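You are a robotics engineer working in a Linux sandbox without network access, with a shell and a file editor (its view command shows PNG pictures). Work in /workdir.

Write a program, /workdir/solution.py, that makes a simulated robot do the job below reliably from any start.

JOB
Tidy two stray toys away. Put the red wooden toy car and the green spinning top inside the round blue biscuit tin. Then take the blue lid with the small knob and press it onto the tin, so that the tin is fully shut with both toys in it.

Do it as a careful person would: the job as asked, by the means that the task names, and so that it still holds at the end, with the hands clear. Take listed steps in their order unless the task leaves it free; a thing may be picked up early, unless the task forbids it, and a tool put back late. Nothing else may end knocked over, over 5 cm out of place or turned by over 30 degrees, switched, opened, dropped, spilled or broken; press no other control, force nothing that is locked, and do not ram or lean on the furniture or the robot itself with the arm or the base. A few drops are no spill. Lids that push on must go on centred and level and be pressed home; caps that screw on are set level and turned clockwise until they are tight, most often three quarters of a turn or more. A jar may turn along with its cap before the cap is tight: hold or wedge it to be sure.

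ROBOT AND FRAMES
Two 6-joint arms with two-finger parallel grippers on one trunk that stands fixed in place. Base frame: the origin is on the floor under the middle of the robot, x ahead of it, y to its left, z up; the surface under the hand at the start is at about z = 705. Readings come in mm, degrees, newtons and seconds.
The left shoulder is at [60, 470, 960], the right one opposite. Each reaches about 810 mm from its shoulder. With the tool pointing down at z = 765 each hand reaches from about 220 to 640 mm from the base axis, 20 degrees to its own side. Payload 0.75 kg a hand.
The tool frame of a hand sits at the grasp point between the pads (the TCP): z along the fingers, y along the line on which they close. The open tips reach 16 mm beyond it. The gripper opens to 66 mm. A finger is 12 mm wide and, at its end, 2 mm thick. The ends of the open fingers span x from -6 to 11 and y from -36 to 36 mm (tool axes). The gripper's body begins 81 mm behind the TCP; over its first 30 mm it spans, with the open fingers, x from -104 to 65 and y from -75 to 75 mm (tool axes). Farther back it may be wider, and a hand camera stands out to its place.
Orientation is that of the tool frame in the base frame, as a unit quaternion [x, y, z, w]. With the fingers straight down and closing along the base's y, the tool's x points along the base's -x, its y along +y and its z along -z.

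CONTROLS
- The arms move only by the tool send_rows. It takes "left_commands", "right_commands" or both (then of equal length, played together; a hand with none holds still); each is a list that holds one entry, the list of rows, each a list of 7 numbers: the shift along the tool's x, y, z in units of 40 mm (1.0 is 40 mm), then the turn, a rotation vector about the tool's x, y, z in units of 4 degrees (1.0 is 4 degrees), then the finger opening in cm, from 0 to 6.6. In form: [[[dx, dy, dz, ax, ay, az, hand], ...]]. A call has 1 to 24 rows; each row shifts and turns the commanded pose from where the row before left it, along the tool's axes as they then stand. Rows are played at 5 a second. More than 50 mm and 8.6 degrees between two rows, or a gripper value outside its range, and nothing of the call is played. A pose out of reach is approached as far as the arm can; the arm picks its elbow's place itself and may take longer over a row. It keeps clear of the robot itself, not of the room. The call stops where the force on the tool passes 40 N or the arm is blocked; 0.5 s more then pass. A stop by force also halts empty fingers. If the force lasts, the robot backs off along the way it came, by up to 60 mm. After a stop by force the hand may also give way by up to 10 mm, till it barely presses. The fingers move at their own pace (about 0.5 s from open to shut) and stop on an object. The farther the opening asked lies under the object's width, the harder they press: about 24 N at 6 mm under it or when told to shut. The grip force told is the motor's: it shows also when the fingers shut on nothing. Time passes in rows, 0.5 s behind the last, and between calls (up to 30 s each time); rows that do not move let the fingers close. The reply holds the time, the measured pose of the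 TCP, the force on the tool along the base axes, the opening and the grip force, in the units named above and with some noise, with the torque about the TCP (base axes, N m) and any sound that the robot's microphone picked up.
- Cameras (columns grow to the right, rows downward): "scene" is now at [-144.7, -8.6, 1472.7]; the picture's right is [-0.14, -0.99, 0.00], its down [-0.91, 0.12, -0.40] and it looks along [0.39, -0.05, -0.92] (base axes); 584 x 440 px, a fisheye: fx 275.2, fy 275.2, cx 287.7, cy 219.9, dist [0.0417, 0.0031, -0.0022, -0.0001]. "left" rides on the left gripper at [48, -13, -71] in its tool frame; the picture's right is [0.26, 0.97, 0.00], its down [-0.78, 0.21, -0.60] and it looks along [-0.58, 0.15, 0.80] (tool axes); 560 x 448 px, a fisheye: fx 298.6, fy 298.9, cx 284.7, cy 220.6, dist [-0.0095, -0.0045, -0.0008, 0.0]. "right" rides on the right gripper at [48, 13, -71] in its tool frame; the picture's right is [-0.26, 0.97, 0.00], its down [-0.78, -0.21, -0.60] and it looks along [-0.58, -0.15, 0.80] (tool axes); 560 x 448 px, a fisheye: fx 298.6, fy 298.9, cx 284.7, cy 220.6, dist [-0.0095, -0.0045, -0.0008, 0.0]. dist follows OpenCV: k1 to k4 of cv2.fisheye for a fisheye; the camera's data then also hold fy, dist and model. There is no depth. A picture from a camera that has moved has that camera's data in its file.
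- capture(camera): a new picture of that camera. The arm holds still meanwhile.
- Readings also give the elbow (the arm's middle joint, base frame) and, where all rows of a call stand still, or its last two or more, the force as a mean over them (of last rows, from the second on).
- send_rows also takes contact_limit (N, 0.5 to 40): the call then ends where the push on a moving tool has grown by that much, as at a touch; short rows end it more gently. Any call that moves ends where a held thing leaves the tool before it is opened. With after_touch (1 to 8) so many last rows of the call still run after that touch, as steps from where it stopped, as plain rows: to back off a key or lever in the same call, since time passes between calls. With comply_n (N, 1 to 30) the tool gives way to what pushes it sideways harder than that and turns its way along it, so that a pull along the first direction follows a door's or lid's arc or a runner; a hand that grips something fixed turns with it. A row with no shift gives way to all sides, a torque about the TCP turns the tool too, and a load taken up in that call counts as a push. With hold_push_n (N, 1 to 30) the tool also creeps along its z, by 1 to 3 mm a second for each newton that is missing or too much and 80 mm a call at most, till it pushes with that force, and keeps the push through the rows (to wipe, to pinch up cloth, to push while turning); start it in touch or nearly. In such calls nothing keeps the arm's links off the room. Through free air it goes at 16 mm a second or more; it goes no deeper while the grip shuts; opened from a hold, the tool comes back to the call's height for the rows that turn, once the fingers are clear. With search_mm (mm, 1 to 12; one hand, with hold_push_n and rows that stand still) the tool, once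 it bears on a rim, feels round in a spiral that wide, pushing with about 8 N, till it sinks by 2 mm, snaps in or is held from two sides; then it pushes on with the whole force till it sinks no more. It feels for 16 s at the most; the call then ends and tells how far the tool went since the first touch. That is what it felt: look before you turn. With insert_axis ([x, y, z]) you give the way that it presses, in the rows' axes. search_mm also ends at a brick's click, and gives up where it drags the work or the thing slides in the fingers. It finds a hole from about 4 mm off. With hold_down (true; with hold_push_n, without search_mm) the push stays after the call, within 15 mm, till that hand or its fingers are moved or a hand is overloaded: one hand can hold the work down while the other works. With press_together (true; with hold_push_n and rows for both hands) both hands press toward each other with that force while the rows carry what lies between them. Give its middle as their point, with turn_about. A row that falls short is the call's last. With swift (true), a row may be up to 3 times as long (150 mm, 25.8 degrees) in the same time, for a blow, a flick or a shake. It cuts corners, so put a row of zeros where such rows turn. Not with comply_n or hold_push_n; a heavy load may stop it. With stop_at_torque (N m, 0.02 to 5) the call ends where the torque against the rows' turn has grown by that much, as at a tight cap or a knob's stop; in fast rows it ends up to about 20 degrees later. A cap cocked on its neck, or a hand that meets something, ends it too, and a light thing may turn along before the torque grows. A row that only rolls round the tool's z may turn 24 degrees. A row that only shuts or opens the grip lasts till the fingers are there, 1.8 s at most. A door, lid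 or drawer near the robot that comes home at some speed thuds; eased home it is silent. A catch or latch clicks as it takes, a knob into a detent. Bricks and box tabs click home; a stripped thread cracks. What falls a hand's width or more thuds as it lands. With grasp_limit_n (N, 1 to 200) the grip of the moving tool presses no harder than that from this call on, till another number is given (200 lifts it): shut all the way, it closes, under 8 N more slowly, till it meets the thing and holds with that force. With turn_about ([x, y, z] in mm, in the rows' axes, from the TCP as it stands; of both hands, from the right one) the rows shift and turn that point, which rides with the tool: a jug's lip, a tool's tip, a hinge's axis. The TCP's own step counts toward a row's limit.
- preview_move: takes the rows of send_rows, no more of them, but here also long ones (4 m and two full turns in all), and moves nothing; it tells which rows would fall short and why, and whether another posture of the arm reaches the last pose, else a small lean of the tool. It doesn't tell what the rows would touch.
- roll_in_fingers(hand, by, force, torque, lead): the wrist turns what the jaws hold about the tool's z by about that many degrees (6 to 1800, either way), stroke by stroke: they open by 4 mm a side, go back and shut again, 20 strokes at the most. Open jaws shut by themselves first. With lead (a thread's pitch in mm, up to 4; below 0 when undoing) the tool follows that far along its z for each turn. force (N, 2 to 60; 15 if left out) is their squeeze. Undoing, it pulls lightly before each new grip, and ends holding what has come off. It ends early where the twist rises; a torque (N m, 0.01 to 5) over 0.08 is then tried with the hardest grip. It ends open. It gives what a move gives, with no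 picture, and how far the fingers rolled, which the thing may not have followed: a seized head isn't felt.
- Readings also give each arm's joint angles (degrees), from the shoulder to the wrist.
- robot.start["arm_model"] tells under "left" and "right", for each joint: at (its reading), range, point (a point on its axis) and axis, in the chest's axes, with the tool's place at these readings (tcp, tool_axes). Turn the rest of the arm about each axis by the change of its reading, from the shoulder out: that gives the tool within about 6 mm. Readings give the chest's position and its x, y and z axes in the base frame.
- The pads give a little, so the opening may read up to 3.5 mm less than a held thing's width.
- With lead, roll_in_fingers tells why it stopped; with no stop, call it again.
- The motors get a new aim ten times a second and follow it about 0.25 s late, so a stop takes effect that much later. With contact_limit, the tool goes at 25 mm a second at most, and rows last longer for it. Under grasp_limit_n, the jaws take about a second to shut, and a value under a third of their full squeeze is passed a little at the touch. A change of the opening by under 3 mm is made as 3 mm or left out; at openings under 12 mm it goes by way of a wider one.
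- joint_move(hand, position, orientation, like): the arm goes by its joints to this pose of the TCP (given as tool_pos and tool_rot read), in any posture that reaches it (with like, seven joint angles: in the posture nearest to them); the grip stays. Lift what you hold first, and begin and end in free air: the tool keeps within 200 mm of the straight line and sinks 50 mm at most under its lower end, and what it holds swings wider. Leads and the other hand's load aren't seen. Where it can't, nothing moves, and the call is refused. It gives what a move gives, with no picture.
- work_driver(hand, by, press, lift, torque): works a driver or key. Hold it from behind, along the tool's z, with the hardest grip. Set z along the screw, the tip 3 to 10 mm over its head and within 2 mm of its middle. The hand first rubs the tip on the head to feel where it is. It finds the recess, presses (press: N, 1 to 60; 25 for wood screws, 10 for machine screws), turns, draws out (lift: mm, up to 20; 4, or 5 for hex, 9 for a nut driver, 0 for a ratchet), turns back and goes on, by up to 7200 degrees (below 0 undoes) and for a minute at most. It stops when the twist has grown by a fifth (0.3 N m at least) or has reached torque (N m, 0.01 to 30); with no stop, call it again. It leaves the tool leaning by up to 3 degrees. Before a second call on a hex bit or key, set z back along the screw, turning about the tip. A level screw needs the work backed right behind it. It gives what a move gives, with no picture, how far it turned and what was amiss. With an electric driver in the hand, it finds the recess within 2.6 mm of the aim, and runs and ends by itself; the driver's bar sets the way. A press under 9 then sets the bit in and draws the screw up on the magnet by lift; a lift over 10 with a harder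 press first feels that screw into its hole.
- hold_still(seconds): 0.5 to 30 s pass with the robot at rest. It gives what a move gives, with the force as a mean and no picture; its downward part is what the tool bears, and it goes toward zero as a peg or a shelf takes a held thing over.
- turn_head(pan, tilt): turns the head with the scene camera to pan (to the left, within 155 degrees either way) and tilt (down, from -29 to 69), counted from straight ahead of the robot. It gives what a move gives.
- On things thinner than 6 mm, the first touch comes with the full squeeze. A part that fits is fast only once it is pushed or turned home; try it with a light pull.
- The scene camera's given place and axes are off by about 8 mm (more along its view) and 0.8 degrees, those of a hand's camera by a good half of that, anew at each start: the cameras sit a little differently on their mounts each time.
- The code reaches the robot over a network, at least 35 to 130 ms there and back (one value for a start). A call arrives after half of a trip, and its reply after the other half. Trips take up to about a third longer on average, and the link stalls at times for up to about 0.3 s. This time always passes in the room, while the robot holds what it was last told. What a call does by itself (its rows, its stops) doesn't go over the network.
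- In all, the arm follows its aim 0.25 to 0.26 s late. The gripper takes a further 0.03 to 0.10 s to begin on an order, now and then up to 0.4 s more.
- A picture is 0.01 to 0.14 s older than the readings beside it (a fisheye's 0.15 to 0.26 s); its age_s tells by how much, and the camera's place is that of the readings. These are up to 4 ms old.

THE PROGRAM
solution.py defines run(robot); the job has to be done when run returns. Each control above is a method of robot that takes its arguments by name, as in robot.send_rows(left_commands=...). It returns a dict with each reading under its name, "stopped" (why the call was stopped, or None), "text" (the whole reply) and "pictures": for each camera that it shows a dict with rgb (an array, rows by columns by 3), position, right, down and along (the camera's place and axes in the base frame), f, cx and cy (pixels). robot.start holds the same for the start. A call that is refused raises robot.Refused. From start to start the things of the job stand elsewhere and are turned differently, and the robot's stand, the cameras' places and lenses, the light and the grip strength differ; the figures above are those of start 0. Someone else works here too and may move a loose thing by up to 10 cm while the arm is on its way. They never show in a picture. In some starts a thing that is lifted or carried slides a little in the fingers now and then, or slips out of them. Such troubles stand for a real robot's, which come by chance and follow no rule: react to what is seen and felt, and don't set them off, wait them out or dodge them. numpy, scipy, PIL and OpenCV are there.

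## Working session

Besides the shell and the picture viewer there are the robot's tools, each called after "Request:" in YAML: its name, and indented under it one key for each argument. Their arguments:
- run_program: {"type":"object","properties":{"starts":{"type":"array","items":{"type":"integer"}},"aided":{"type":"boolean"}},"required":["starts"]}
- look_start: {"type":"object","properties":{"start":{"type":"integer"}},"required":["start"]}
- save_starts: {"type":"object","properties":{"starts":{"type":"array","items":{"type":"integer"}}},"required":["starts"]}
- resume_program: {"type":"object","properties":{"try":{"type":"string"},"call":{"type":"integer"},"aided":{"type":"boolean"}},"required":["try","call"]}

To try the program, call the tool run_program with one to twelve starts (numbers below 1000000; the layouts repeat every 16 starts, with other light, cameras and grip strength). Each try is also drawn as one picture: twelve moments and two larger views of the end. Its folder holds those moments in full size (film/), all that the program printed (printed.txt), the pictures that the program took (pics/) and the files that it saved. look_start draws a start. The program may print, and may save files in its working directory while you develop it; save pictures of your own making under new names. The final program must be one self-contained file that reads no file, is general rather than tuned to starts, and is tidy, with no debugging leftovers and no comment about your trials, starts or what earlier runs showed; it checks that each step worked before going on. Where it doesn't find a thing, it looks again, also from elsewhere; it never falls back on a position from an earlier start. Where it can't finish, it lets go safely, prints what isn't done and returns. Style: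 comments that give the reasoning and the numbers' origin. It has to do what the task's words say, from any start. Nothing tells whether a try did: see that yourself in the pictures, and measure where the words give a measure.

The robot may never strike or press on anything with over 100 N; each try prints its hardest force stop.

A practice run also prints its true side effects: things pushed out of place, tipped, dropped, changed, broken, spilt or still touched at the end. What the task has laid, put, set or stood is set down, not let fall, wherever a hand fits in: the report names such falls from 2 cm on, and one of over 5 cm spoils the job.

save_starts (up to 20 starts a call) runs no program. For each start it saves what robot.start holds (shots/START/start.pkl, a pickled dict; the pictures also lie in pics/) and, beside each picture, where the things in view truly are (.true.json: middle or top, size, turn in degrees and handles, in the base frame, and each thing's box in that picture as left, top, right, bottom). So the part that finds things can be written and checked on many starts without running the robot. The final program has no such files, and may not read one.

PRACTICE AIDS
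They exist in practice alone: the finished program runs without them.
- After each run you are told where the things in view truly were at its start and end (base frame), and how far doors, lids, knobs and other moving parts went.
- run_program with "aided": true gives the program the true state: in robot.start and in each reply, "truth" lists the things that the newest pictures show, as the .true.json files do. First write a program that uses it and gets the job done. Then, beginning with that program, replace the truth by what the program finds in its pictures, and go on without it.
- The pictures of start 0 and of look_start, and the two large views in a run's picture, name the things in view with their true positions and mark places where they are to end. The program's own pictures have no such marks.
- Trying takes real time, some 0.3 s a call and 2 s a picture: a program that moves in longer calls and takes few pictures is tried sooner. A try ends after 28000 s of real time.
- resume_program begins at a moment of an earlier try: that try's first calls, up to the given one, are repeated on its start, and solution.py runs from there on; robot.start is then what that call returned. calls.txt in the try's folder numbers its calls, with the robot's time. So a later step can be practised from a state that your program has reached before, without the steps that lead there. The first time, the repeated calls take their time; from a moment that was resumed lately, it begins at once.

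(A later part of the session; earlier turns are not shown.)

```bash
cd /workdir && cat src/p1_geom.py
```

```text
"""Put the red toy car and the green spinning top into the biscuit tin and press its lid on.

The arms' readings are off by degrees, so the program first calibrates them on the tin, the lid
and its own fingers. Each thing is then found by fitting a model of its outline to a picture, and
is measured again from close by just before it is taken. The lid is steered onto the tin while the
other hand's camera watches both. Lengths are in mm, angles in radians, forces in N.
"""
import cv2
import numpy as np
from scipy.ndimage import gaussian_filter1d, map_coordinates
from scipy.spatial.transform import Rotation

DEG = np.pi / 180
UP = np.array([0., 0., 1.])
TABLE = 705.                    # height of the table top, from the task


# ---------------------------------------------------------------- geometry

def unit(v):
    v = np.asarray(v, float)
    return v / np.maximum(np.linalg.norm(v, axis=-1, keepdims=True), 1e-12)


def rot_x(a):
    c, s = np.cos(a), np.sin(a)
    return np.array([[1, 0, 0], [0, c, -s], [0, s, c]])


def rot_y(a):
    c, s = np.cos(a), np.sin(a)
    return np.array([[c, 0, s], [0, 1, 0], [-s, 0, c]])


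def rot_z(a):
    c, s = np.cos(a), np.sin(a)
    return np.array([[c, -s, 0], [s, c, 0], [0, 0, 1]])


def rot_exp(vector):
    return cv2.Rodrigues(np.array(vector, float))[0]


def rot_log(R):
    return Rotation.from_matrix(R).as_rotvec()


def bearing(v):
    return np.arctan2(v[1], v[0])


def heading(angle):
    return np.array([np.cos(angle), np.sin(angle), 0.])


def flat_distance(a, b):
    return np.linalg.norm((np.asarray(a) - b)[..., :2], axis=-1)


class Pose:
    """A frame: its origin p and its axes, the columns of R."""

    def __init__(self, p=(0, 0, 0), R=np.eye(3)):
        self.p, self.R = np.array(p, float), np.array(R, float)

    def __matmul__(self, other):
        return Pose(self.p + self.R @ other.p, self.R @ other.R)

    def inverse(self):
        return Pose(-self.p @ self.R, self.R.T)

    def to_world(self, X):
        return np.asarray(X, float) @ self.R.T + self.p

    def to_local(self, X):
        return (np.asarray(X, float) - self.p) @ self.R

    def moved(self, shift, turn=(0, 0, 0)):
        """Shifted, and turned about its own origin, both in the outer frame's axes."""
        return Pose(self.p + shift, rot_exp(turn) @ self.R)

    def toward(self, other, part):
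        return self.moved(part * (other.p - self.p), part * rot_log(other.R @ self.R.T))

    def angle_to(self, other):
        return np.linalg.norm(rot_log(other.R @ self.R.T))


def robust_solve(residuals, x, prior, noise, outlier, rounds=3):
    """Gauss-Newton with Cauchy weights on the residuals and a zero-mean Gaussian prior on x."""
    x = np.array(x, float)
    for _ in range(rounds):
        r = residuals(x)
        J = np.array([(residuals(x + d) - r) / 1e-4 for d in 1e-4 * np.eye(len(x))]).T
        w = 1 / (1 + (r / outlier) ** 2) / noise ** 2
        x -= np.linalg.solve(J.T @ (J * w[:, None]) + np.diag(prior ** -2.),
                             J.T @ (w * r) + x * prior ** -2.)
    return x


# ---------------------------------------------------------------- arm kinematics
# Link lengths and joint ranges are those of robot.start["arm_model"], without its fixed third
# joint. The left arm mirrors the right one.

MIRROR = {'right': 1, 'left': -1}
UPPER_ARM, UPPER_SKEW = np.hypot(300, 60), np.arctan2(60, 300)
FOREARM, WRIST_TO_TCP = 300., 199.7
JOINT_LOW = np.array([-175, -104, 2, -175, -105, -175]) * DEG
JOINT_HIGH = np.array([175, 70, 178, 175, 126, 175]) * DEG
TOOL_AXES = np.array([[0., 0, 1], [0, 1, 0], [-1, 0, 0]])   # of a hand that points ahead


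def shoulder(side):
    return np.array([60., -470. * MIRROR[side], 960.])


def forward(side, q):
    """The tool's pose at the joint angles q."""
    m, rise = MIRROR[side], q[1] + UPPER_SKEW
    base = rot_z(m * q[0])
    forearm = base @ rot_y(q[1] + q[2] - np.pi / 2)
    elbow = shoulder(side) + base @ [UPPER_ARM * np.sin(rise), 0, UPPER_ARM * np.cos(rise)]
    R = forearm @ rot_x(m * q[3]) @ rot_y(q[4]) @ rot_x(m * q[5]) @ TOOL_AXES
    return Pose(elbow + FOREARM * forearm[:, 0] + WRIST_TO_TCP * R[:, 2], R)


def inverse(side, tool):
    """Joint angles for a tool pose, elbow up and wrist bent down; the elbow straight if too far."""
    m = MIRROR[side]
    wrist = tool.p - WRIST_TO_TCP * tool.R[:, 2] - shoulder(side)
    cos_bend = (wrist @ wrist - UPPER_ARM ** 2 - FOREARM ** 2) / (2 * UPPER_ARM * FOREARM)
    bend = np.arccos(np.clip(cos_bend, -1, 1))
    rise = (np.arctan2(np.hypot(*wrist[:2]), wrist[2])
            - np.arctan2(FOREARM * np.sin(bend), UPPER_ARM + FOREARM * np.cos(bend)))
    M = (rot_z(bearing(wrist)) @ rot_y(rise + bend - np.pi / 2)).T @ tool.R @ TOOL_AXES.T
    return np.array([m * bearing(wrist), rise - UPPER_SKEW, bend + UPPER_SKEW,
                     m * np.arctan2(M[1, 0], -M[2, 0]), np.arccos(np.clip(M[0, 0], -1, 1)),
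                     m * np.arctan2(M[0, 1], M[0, 2])])


def tool_axes(azimuth, lean=0., roll=0.):
    """A hand that points down, its fingertips swung out toward the azimuth by lean."""
    return rot_z(azimuth) @ rot_y(np.pi / 2 - lean) @ rot_x(roll) @ TOOL_AXES
```

```bash
cd /workdir && cat src/p2_vision.py
```

```text
# ---------------------------------------------------------------- models of the things
# All sizes were measured in calibrated close-up pictures.

TIN_RADIUS, TIN_HEIGHT = 98.5, 83.8
LID_RADIUS, LID_SKIRT = 99.9, 13.
# The car's side outline (x toward its nose, z up), the half width of its body, and its wheels.
CAR_PROFILE = np.array([(-61.3, 9), (61.3, 9), (61.3, 26.5), (30.8, 35), (14.2, 59.5), (-30.2, 59.5),
                        (-48.8, 36), (-61.3, 30)])
CAR_HALF_WIDTH, WHEEL_X, WHEEL_RADIUS, WHEEL_OUTSIDE = 18.8, 36., 16., 31.
# The top's two green parts as (radius, distance along its axis from the middle of the white band).
TOP_CONE = np.array([(24, 2.2), (21.2, 7), (16, 15), (8.3, 23), (0, 31.3)])
TOP_STEM = np.array([(0, -41.7), (4.1, -41.7), (4.1, -12), (21, -5.5), (24, -2.2)])
TOP_RADIUS, TOP_TILT, TOP_HEIGHT = 25., 29.5 * DEG, 22.5
# Sections through a finger: z, least and greatest x, thickness from its pad outward (tool axes).
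FINGER = np.array([(-81, -24, 24, 31), (-54, -30, 31, 31), (-39, -24, 25, 28), (-24, -18, 18, 22),
                   (-4, -11, 14, 12), (16, -4, 9, 3)], float)
# Three straight edges of a finger that its hand's camera sees in outline, and the way out of it.
FINGER_EDGES = [((-1.7, -.1, 15.8), (7.6, -.1, 15.8), (0, -1, 1)),
                ((-1.7, -.1, 15.8), (-18.2, 4.5, -30), (-1, -1, 0)),
                ((7.6, 3.4, 15.8), (15.3, 17.6, -20), (1, 1, 0))]


class Shape:
    """A solid as samples of its edges, in rows of point, tangent, two face normals and way out.

    An edge is in outline where just one of its faces is turned to the eye. solid(X) tells what
    fills the points X: 0 nothing, 1 the thing's own tint, 2 another colour. rests are the poses,
    over the surface under it, in which the thing can lie.
    """

    def __init__(self, tint, edges, solid=None, rests=(Pose(),)):
        self.tint, self.edges, self.solid, self.rests = tint, np.vstack(edges), solid, rests
        points = self.edges[:, :3]
        self.middle = (points.min(0) + points.max(0)) / 2
        self.radius = np.linalg.norm(points - self.middle, axis=1).max()

    def outline(self, eye):
        sight = eye - self.edges[:, :3]
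        first, second = ((sight * self.edges[:, k:k + 3]).sum(1) > 0 for k in (6, 9))
        return self.edges[first != second]


def straight_edge(a, b, first, second, out, step=3.):
    a, b = np.array(a, float), np.array(b, float)
    count = max(1, round(np.linalg.norm(b - a) / step))
    return np.array([[*(a + (b - a) * (k + .5) / count), *unit(b - a), *first, *second, *out]
                     for k in range(count)])


def turned_edges(profile, around):
    """Edges of a body of revolution about z. An end off the axis is a border of its paint."""
    angle = np.arange(around) * 2 * np.pi / around
    half = np.pi / around

    def ring(v, shift=0.):
        return np.c_[v[0] * np.cos(angle + shift), v[0] * np.sin(angle + shift), 0 * angle + v[1]]

    profile = np.array(profile, float)
    along = unit(np.diff(profile, axis=0))
    normal = np.c_[along[:, 1], -along[:, 0]]
    tangent, rows = ring((1, 0), np.pi / 2), []
    for k, (a, b) in enumerate(zip(profile, profile[1:])):
        if k and along[k] @ normal[k - 1] < 0:      # only convex corners can be in outline
            rows.append(np.hstack([ring(a), tangent, ring(normal[k - 1]), ring(normal[k]),
                                   ring(normal[k - 1] + normal[k])])[::max(1, int(20 / a[0]))])
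        count = max(1, round(np.linalg.norm(b - a) / 3)) if a[1] != b[1] else 0
        for j in range(count):
            rows.append(np.hstack([ring(a + (b - a) * (j + .5) / count), ring(along[k]),
                                   ring(normal[k], -half), ring(normal[k], half), ring(normal[k])]))
    for k, way in ((0, -1), (-1, 1)):
        if profile[k, 0] > 0:
            rows.append(np.hstack([ring(profile[k]), tangent, ring(normal[k]), 0 * tangent,
                                   ring(way * along[k])]))
    return rows


def tin_shape():
    def solid(X):
        r = np.hypot(X[..., 0], X[..., 1])
        return (r < TIN_RADIUS - 1) & (r > TIN_RADIUS - 6) & (X[..., 2] < TIN_HEIGHT - 1)
    profile = [(0, 0), (TIN_RADIUS, 0), (TIN_RADIUS, TIN_HEIGHT), (0, TIN_HEIGHT)]
    return Shape('blue', turned_edges(profile, 160), solid)


def lid_shape():
    def solid(X):
        return ((np.hypot(X[..., 0], X[..., 1]) < LID_RADIUS - 1)
                & (abs(X[..., 2] - LID_SKIRT / 2) < LID_SKIRT / 2 - 1))
    profile = [(0, 0), (LID_RADIUS, 0), (LID_RADIUS, LID_SKIRT), (0, LID_SKIRT)]
    return Shape('blue', turned_edges(profile, 160), solid)


def car_shape():
    corners = np.insert(CAR_PROFILE, 1, 0, axis=1)
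    along = unit(np.roll(corners, -1, 0) - corners)
    normal = np.c_[along[:, 2], along[:, 1], -along[:, 0]]
    across, rows = np.array([0., 1, 0]), []
    for k, a in enumerate(corners):
        b = corners[(k + 1) % len(corners)]
        for side in (across, -across):
            rows.append(straight_edge(a + CAR_HALF_WIDTH * side, b + CAR_HALF_WIDTH * side,
                                      normal[k], side, normal[k] + side))
        if along[k] @ normal[k - 1] < 0:
            rows.append(straight_edge(a - CAR_HALF_WIDTH * across, a + CAR_HALF_WIDTH * across,
                                      normal[k - 1], normal[k], normal[k - 1] + normal[k]))
    roof = CAR_PROFILE[:1:-1]

    def solid(X):
        x, y, z = X[..., 0], abs(X[..., 1]), X[..., 2]
        body = ((y < CAR_HALF_WIDTH) & (z > CAR_PROFILE[0, 1])
                & (z < np.interp(x, roof[:, 0], roof[:, 1], left=-1, right=-1)))
        wheel = ((y < WHEEL_OUTSIDE) & (y > CAR_HALF_WIDTH)
                 & (np.hypot(abs(x) - WHEEL_X, z - WHEEL_RADIUS) < WHEEL_RADIUS))
        return body + 2 * wheel
    rests = (Pose(), Pose((0, 0, WHEEL_OUTSIDE), rot_x(90 * DEG)),
             Pose((0, 0, WHEEL_OUTSIDE), rot_x(-90 * DEG)),
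             Pose((0, 0, CAR_PROFILE[:, 1].max()), rot_x(180 * DEG)))
    return Shape('red', rows, solid, rests)


def top_shape():
    profile = np.vstack([TOP_STEM[1:], TOP_CONE])

    def solid(X):
        z = X[..., 2]
        inside = np.hypot(X[..., 0], X[..., 1]) < np.interp(z, profile[:, 1], profile[:, 0], 0, 0)
        return inside * (1 + (abs(z) < TOP_CONE[0, 1]))
    # It lies on its rim and its stem, or on the flank of its cone.
    rests = (Pose((0, 0, TOP_HEIGHT), rot_y(TOP_TILT - 90 * DEG)),
             Pose((0, 0, 21), rot_y(-130 * DEG)))
    return Shape('green', turned_edges(TOP_CONE, 48) + turned_edges(TOP_STEM, 48), solid, rests)


def fingers_shape(opening):
    rows = []
    for sign in (1, -1):
        for a, b, out in FINGER_EDGES:
            a, b, out = (np.array(v) * (1, sign, 1) for v in (a, b, out))
            pad = (0, sign * opening / 2, 0)
            rows.append(straight_edge(a + pad, b + pad, (1, 0, 0), (0, 0, 0), out, 1.5))

    def solid(X):       # grown by 3 mm: it masks what the fingers may hide
        x, y, z = X[..., 0], abs(X[..., 1]) - opening / 2, X[..., 2]
        low, high, thick = (np.interp(z, FINGER[:, 0], FINGER[:, k]) for k in (1, 2, 3))
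        return (z < 19) & (x > low - 3) & (x < high + 3) & (y > -3) & (y < thick + 3)
    return Shape('dark', rows, solid)


TIN, LID, CAR, TOP = tin_shape(), lid_shape(), car_shape(), top_shape()


class Thing:
    """A shape at a pose; score (0 to 1) is the part of its outline that a picture bore out."""

    def __init__(self, shape, pose, score=0.):
        self.shape, self.pose, self.score = shape, pose, score

    @property
    def p(self):
        return self.pose.p

    @property
    def middle(self):
        return self.pose.to_world(self.shape.middle)

    def solid(self, X):
        return self.shape.solid(self.pose.to_local(X))


# ---------------------------------------------------------------- pictures

class View:
    """A picture with its camera, and its colours as they compare with those of the table."""

    def __init__(self, picture, side=None, tool=None, q=None, opening=None):
        self.side, self.tool, self.q = side, tool, q
        self.told = Pose(picture['position'], Rotation.from_matrix(
            np.array([picture['right'], picture['down'], picture['along']], float).T).as_matrix())
        self.focal = np.array([picture['f'], picture.get('fy', picture['f'])])
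        self.centre = np.array([picture['cx'], picture['cy']])
        self.lens = np.r_[picture.get('dist', np.zeros(4))[::-1], 1]
        self.fingers = Thing(fingers_shape(opening), tool) if side else None
        self.correct(np.zeros(12))

        # Light and colour cast vary, so all colours are divided by that of the yellowish wood.
        rgb = np.asarray(picture['rgb'], np.float32)
        r, g, b = rgb.transpose(2, 0, 1)
        wood = (b < .8 * g) & (r > .85 * g) & (r < 1.5 * g) & (g > 25)
        r, g, b = (rgb / (np.median(rgb[wood], axis=0) if wood.any() else (150, 130, 70))
                   ).transpose(2, 0, 1)
        # Each tint is nought on wood in any shade; red and green are nought on grey and white too.
        red = .86 * r - g + .14 * b
        self.tints = {'red': red, 'green': -red, 'blue': b - g, 'dark': -g}
        self.light = cv2.blur((r + g) / 2, (3, 3))
        self.hues = {k: cv2.blur(v, (3, 3)) / (self.light + .1) for k, v in self.tints.items()}
        self.wood = np.float32((abs(self.hues['red']) < .2) & (self.hues['blue'] < .28)
                               & (self.light > .25))

    def correct(self, errors):
        """Set the camera where it truly is, given six joint offsets and its error on the mount."""
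        shift, turn = errors[6:9], errors[9:] * DEG
        if self.side is None:
            self.camera = self.told.moved(shift, turn)
            return
        read, true = forward(self.side, self.q), forward(self.side, self.q + errors[:6] * DEG)
        self.fingers.pose = Pose(self.tool.p + true.p - read.p, true.R @ read.R.T @ self.tool.R)
        self.camera = self.fingers.pose @ (self.tool.inverse() @ self.told).moved(shift, turn)

    def pixels(self, X):
        local = self.camera.to_local(X)
        across = np.maximum(np.hypot(local[..., 0], local[..., 1]), 1e-9)
        angle = np.arctan2(across, local[..., 2])
        stretch = angle * np.polyval(self.lens, angle ** 2) / across
        return local[..., :2] * stretch[..., None] * self.focal + self.centre

    def rays(self, uv):
        m = (np.asarray(uv, float) - self.centre) / self.focal
        angle = bent = np.maximum(np.linalg.norm(m, axis=-1, keepdims=True), 1e-9)
        for _ in range(6):
            angle = bent / np.polyval(self.lens, angle ** 2)
        return np.concatenate([m * np.sin(angle) / bent, np.cos(angle)], -1) @ self.camera.R.T

    def at_height(self, uv, z):
        ray = self.rays(uv)
        return self.camera.p + ray * (z - self.camera.p[2]) / np.minimum(ray[..., 2:], -1e-3)

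    def in_frame(self, uv):
        """Inside the picture and short of the fisheye's black corners."""
        size = np.array(self.light.shape[::-1])
        return (((uv > 2) & (uv < size - 3)).all(-1)
                & (np.linalg.norm(uv - size / 2, axis=-1) < .55 * size[0]))

    @staticmethod
    def sample(image, uv):
        return map_coordinates(image, [uv[..., 1], uv[..., 0]], np.float32, order=1, mode='nearest')

    def visible(self, X, others=()):
        """Whether the points X are in the picture, and not behind the fingers or other things."""
        seen = self.in_frame(self.pixels(X))
        back = unit(self.camera.p - X)[:, None]
        for thing in others:
            seen &= ~thing.solid(X[:, None] + back * np.arange(8, 260, 4.)[:, None]).any(1)
        if self.fingers:
            near = self.camera.p - back * np.arange(15, 130, 3.)[:, None]
            seen &= ~self.fingers.solid(near).any(1)
        return seen


# ---------------------------------------------------------------- fitting outlines

def find_edges(view, thing, reach, others=()):
    """Look across the thing's expected outline, reach pixels each way, for its true edge.

    Gives the outline's points (thing's frame), the edge pixels found, the outline's normals in
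    the picture and the number of points that should have been visible.
    """
    edges = thing.shape.outline(thing.pose.to_local(view.camera.p))
    X = thing.pose.to_world(edges[:, :3])
    tangent, out = edges[:, 3:6] @ thing.pose.R.T, edges[:, 12:] @ thing.pose.R.T
    if thing is view.fingers:
        seen = view.in_frame(view.pixels(X))
    else:
        seen = view.visible(X + .7 * unit(out), [thing, *others])
    points, X, tangent, out = edges[seen, :3], X[seen], tangent[seen], out[seen]
    uv = view.pixels(X)
    along = unit(view.pixels(X + .1 * tangent) - uv)
    normal = np.c_[along[:, 1], -along[:, 0]]
    normal *= np.sign(((view.pixels(X + .1 * out) - uv) * normal).sum(1))[:, None]

    tint = thing.shape.tint
    offsets = np.arange(-reach - 3, reach + 3.1, .5)
    line = uv[:, None] + normal[:, None] * offsets[:, None]
    profile = sum(view.sample(view.tints[tint], line + k * along[:, None]) for k in (-1, 0, 1)) / 3
    drop = -gaussian_filter1d(profile, 2, axis=1, order=1)
    inside, outside = line - 2.5 * normal[:, None], line + 2.5 * normal[:, None]
    if tint in ('red', 'green'):        # these stand out from anything
        hue = view.sample(view.hues[tint], inside)
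        plausible = (hue > .17) & (view.sample(view.hues[tint], outside) < .6 * hue)
    else:                               # these are told only from the wood
        plausible = (view.sample(view.wood, outside) > .5) & (
            view.sample(view.wood, inside) < .5 if tint == 'blue' else
            view.sample(view.light, inside) < .75 * view.sample(view.light, outside))
    merit = drop * plausible / (1 + (offsets / reach) ** 2)
    merit[:, 1:-1] *= (drop[:, 1:-1] >= drop[:, :-2]) & (drop[:, 1:-1] >= drop[:, 2:])
    row, peak = np.arange(len(uv)), 6 + merit[:, 6:-6].argmax(1)
    before, best, after = (drop[row, peak + k] for k in (-1, 0, 1))
    fine = np.clip(.5 * (after - before) / np.maximum(2 * best - before - after, 1e-9), -1, 1)
    found = uv + normal * (offsets[peak] + .5 * fine)[:, None]
    good = (merit[row, peak] > .004) & view.in_frame(found)
    return points[good], found[good], normal[good], len(uv)


def misses(view, pose, edges):
    """How far, in pixels, the outline at this pose lies outside the edges that were found."""
    points, found, normal, _ = edges
    return ((view.pixels(pose.to_world(points)) - found) * normal).sum(1)


# How far a thing may be from where it was expected: x, y, z in mm, then turns in degrees.
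RESTING = np.array([40, 40, 2, .5, .5, 40])     # on its surface, seen by a calibrated camera
ROUGH = np.array([40, 40, 12, 3, 3, 40])        # the same before the calibration


def fit(views, thing, slack=RESTING, reaches=(10, 6, 3, 2), others=()):
    """The thing moved so that its outline lies on the edges in these views."""
    def placed(x):
        return Thing(thing.shape, thing.pose.moved(x[:3], x[3:] * DEG))

    def residuals(x):
        pose = placed(x).pose
        return np.concatenate([misses(v, pose, e) for v, e in zip(views, edges)])

    x = np.zeros(6)
    for reach in reaches:
        edges = [find_edges(v, placed(x), reach, others) for v in views]
        x = robust_solve(residuals, x, slack, 1., reach / 4, 2)
    result = placed(x)
    result.score = (abs(residuals(x)) < 1.5).sum() / max(sum(e[3] for e in edges), 40)
    return result


# ---------------------------------------------------------------- searching a picture

def find_round(view, shape, floor=TABLE, near=None, within=160., slack=RESTING, others=()):
    """The tin or the lid, standing at the height floor; None if the picture doesn't show it.

    The picture is mapped onto the plane of the thing's upper face. There the lid is a blue disc
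    and the tin's mouth a metal-grey one; the best matches of such a disc are fitted.
    """
    radius, height = (TIN_RADIUS, TIN_HEIGHT) if shape is TIN else (LID_RADIUS, LID_SKIRT)
    step = 6.
    x, y = np.meshgrid(np.arange(60, 860, step), np.arange(-720, 720, step), indexing='ij')
    plane = np.stack([x, y, 0 * x + floor + height], -1)
    uv = view.pixels(plane)
    blue, light = view.sample(view.hues['blue'], uv), view.sample(view.light, uv)
    match = (blue > .35) & (blue < 1.7) & (light > .25) if shape is TIN else blue > 1.3
    match[match] = view.visible(plane[match])
    r = step * np.hypot(*np.ogrid[-22:23, -22:23])
    disc, ring = r < radius - 5, (r > radius + 5) & (r < radius + 30)
    merit = cv2.filter2D(np.float32(match), -1, np.float32(disc / disc.sum() - ring / ring.sum()),
                         borderType=cv2.BORDER_CONSTANT)
    merit[(x < 160) | (x > 760)] = 0
    if near is not None:
        merit[flat_distance(plane, near) > within] = 0
    best = None
    for _ in range(3):
        peak = np.unravel_index(merit.argmax(), merit.shape)
        if merit[peak] < .2:
            break
        merit[flat_distance(plane, plane[peak]) < 80] = 0
        wide = view.focal[0] * 25 / np.linalg.norm(plane[peak] - view.camera.p)     # 25 mm
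        thing = fit([view], Thing(shape, Pose(plane[peak] - height * UP)), slack,
                    (round(wide), round(wide * .7), round(wide * .4) + 1, 4, 2), others)
        if thing.score > (best.score if best else .3):
            best = thing
    return best


def likeness(view, thing, uv, tinted, pale):
    """How well the thing's drawing matches the tinted pixels among uv, and its drawing."""
    shape = thing.shape
    depth = np.linalg.norm(thing.middle - view.camera.p) + np.linspace(-1, 1, 48) * shape.radius
    filled = thing.solid(view.camera.p + view.rays(uv)[:, None] * depth[:, None])
    drawn = filled[np.arange(len(uv)), (filled > 0).argmax(1)]
    overlap = ((drawn == 1) & tinted).sum() / max(((drawn == 1) | tinted).sum(), 1)
    # Only the top has a white band, which tells it from green blocks and rings.
    if shape is TOP and (drawn == 2).sum() > 5:
        overlap *= .7 + .3 * min(1, 2 * pale[drawn == 2].mean())
    return overlap, drawn == 1


def find_toy(view, shape, floor=TABLE, near=None, within=160., slack=RESTING, others=()):
    """The car or the top, lying at the height floor; None if the picture doesn't show it.

    Each patch of the toy's tint and about its size is compared with drawings of the toy, turned
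    every way; the best drawings are fitted to the edges.
    """
    tinted = view.hues[shape.tint] > (.45 if shape is CAR else .22)
    closed = cv2.dilate(np.uint8(tinted), np.ones((5, 5), np.uint8))    # bridges the white band
    count, labels = cv2.connectedComponents(closed)
    pale = (view.hues['blue'] > .2) & (view.light > .5) & ~tinted
    best = None
    for label in range(1, count):
        patch = np.argwhere((labels == label) & tinted)[:, ::-1]
        if len(patch) < 25:
            continue
        spot = view.at_height(patch.mean(0), floor + 25)
        scale = np.linalg.norm(spot - view.camera.p) / view.focal[0]    # mm per pixel
        area = len(patch) * scale ** 2 / (4500 if shape is CAR else 1700)
        on_table = 180 < spot[0] < 720 and abs(spot[1]) < 620
        if not (on_table and .25 < area < 2.2) or (
                near is not None and flat_distance(spot, near) > within):
            continue
        grid = np.linspace(-1.25, 1.25, 36) * shape.radius / scale
        uv = (patch.mean(0) + np.stack(np.meshgrid(grid, grid), -1).reshape(-1, 2)).round()
        uv = uv[view.in_frame(uv)]
        uv = uv[view.visible(view.at_height(uv, floor + 25), others)]
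        column, row = uv.astype(int).T
        seen = tinted[row, column] & (labels[row, column] == label)
        if seen.sum() < 10:
            continue
        for rest in shape.rests:
            guesses = []
            for yaw in np.arange(0, 360, 30) * DEG:
                thing = Thing(shape, Pose((*spot[:2], floor), rot_z(yaw)) @ rest)
                drawn = likeness(view, thing, uv, seen, pale[row, column])[1]
                if drawn.any():
                    thing.pose.p += np.subtract(*view.at_height(
                        [uv[seen].mean(0), uv[drawn].mean(0)], floor + 25))
                    guesses.append((likeness(view, thing, uv, seen, pale[row, column])[0], thing))
            for overlap, thing in sorted(guesses, key=lambda g: -g[0])[:3]:
                if overlap > .4:
                    wide = max(2, round(8 / scale))
                    thing = fit([view], thing, slack, (wide, wide, max(2, wide // 2), 2), others)
                    overlap = likeness(view, thing, uv, seen, pale[row, column])[0]
                    thing.score = (2 * overlap + thing.score) / 3 - .04 * (rest is not shape.rests[0])
                    if thing.score > (best.score if best else .5):
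                        best = thing
            if best and best.score > .8:
                break
    return best


def find(view, shape, **where):
    return (find_round if shape in (TIN, LID) else find_toy)(view, shape, **where)
```

```bash
cd /workdir && cat dev/dv.py dev/tools.py dev/test_find.py; ls dev runs shots/0 shots/0/pics
```

```text
# dev helpers on top of the real source
import sys; sys.path.insert(0,'/workdir/dev')
from tools import *
for _f in sorted(glob.glob('/workdir/src/p*.py')): exec(compile(open(_f).read(),_f,'exec'))
def mkview(e):
    if e['cam']=='scene': return View(e['pic'])
    return View(e['pic'],e['side'],Pose(e['p'],e['R']),e['q'],e['opening'])
def startviews(s):
    d=pickle.load(open(f'/workdir/shots/{s}/start.pkl','rb')); V={'scene':View(d['pictures']['scene'])}
    for side in MIRROR:
        V[side]=View(d['pictures'][side],side,Pose(d[side+'_tool_pos'],Rotation.from_quat(d[side+'_tool_rot']).as_matrix()),np.delete(d[side+'_joint angles'],2)*DEG,d[side+'_opening'])
    for k in V: V[k].rgb=d['pictures'][k]['rgb']
    T=[t for c in V for t in json.load(open(f'/workdir/shots/{s}/pics/000_{c}.true.json'))['things']]
    return V,T
def tr(T,name): return [t for t in T if t['name']==name and not (name=='toy car' and t['centre'][1]<-450)][0]
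def truething(T,name):
    t=tr(T,name); sh={'toy car':CAR,'spinning top':TOP,'lid':LID,'biscuit tin':TIN}[name]
    return Thing(sh,Pose([*t['centre'][:2],TABLE],rot_z(t['yaw']*DEG))@sh.rests[0])
def draw(view,rgb,things,crop=None,scale=1,others=(),reach=2):
    im=cv2.resize(rgb,None,fx=scale,fy=scale,interpolation=cv2.INTER_CUBIC) if scale!=1 else rgb.copy()
    for t in things:
        e=t.shape.outline(t.pose.to_local(view.camera.p)); X=t.pose.to_world(e[:,:3])
        if t is not view.fingers: X=X[view.visible(X+.7*unit(e[:,12:]@t.pose.R.T),[t,*others])]
        for u in (view.pixels(X)+.5)*scale-.5: cv2.circle(im,(int(round(u[0])),int(round(u[1]))),1 if scale>1 else 0,(255,0,255),-1)
        for u in (find_edges(view,t,reach,others)[1]+.5)*scale-.5: cv2.circle(im,(int(round(u[0])),int(round(u[1]))),1 if scale>1 else 0,(0,255,255),-1)
    if crop is not None:
        c=((view.pixels(crop[0])+.5)*scale).astype(int); h=int(crop[1]*scale); im=np.pad(im,((h,h),(h,h),(0,0))); c=np.clip(c,0,[im.shape[1]-2*h,im.shape[0]-2*h]); im=im[c[1]:c[1]+2*h,c[0]:c[0]+2*h]
    return im
import sys, pickle, json, glob, os
import numpy as np, cv2
from PIL import Image
def sheet(ims, cols, out, scale=1.0, labels=None):
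    ims=[np.ascontiguousarray(i) if scale==1 else cv2.resize(i,None,fx=scale,fy=scale,interpolation=cv2.INTER_AREA if scale<1 else cv2.INTER_CUBIC) for i in ims]
    h=max(i.shape[0] for i in ims); w=max(i.shape[1] for i in ims); rows=(len(ims)+cols-1)//cols
    W=np.zeros((rows*h,cols*w,3),np.uint8)
    for k,i in enumerate(ims):
        i=i.copy()
        if labels: cv2.putText(i,str(labels[k]),(4,14),0,.45,(255,255,0),1,cv2.LINE_AA)
        W[(k//cols)*h:(k//cols)*h+i.shape[0],(k%cols)*w:(k%cols)*w+i.shape[1]]=i
    Image.fromarray(W).save('/workdir/view/'+out)
def load(run): return pickle.load(open(f'/workdir/runs/{run}/log.pkl','rb'))
def pics(run): return [e for e in load(run) if e['kind']=='pic']
from dv import *
import time
for s in (list(map(int,sys.argv[1:])) or range(16)):
    V,T=startviews(s); line=f'{s:2d} '; t0=time.time()
    for cam,v in V.items():
        line+='|'+cam[0]+' '; others=[]
        for name in ['biscuit tin','lid','toy car','spinning top']:
            t=truething(T,name); f=find(v,t.shape,slack=ROUGH,others=others)
            vis=v.visible(t.pose.to_world(t.shape.edges[::7,:3]),others).mean()
            if f is None: line+=f'--({vis:.1f}) '; continue
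            if t.shape is TIN: others=[f]
            d=flat_distance(f.p,t.p); line+=f'{d:.0f}'+(f'/{f.pose.angle_to(t.pose)/DEG:.0f}' if t.shape in(CAR,TOP) else '')+f':{f.score*100:.0f}'+('!! ' if d>55 else ' ')
    print(line,round(time.time()-t0,1))
dev:
Z.pkl
base.py
cal_003_start2.pkl
cal_003_start8.pkl
cal_004_start7.pkl
calib.py
dims1.py
dims2.py
dims3.py
dv.py
exp2.py
exp3.py
exp4.py
exp5.py
fing0.py
fit0.py
fit1.py
fit2.py
test_find.py
tools.py

runs:
002_start0
003_start2
003_start8
004_start7
005_start10
006_start3

shots/0:
pics
start.pkl

shots/0/pics:
000_left.json
000_left.png
000_left.true.json
000_right.json
000_right.png
000_right.true.json
000_scene.json
000_scene.png
000_scene.true.json
```

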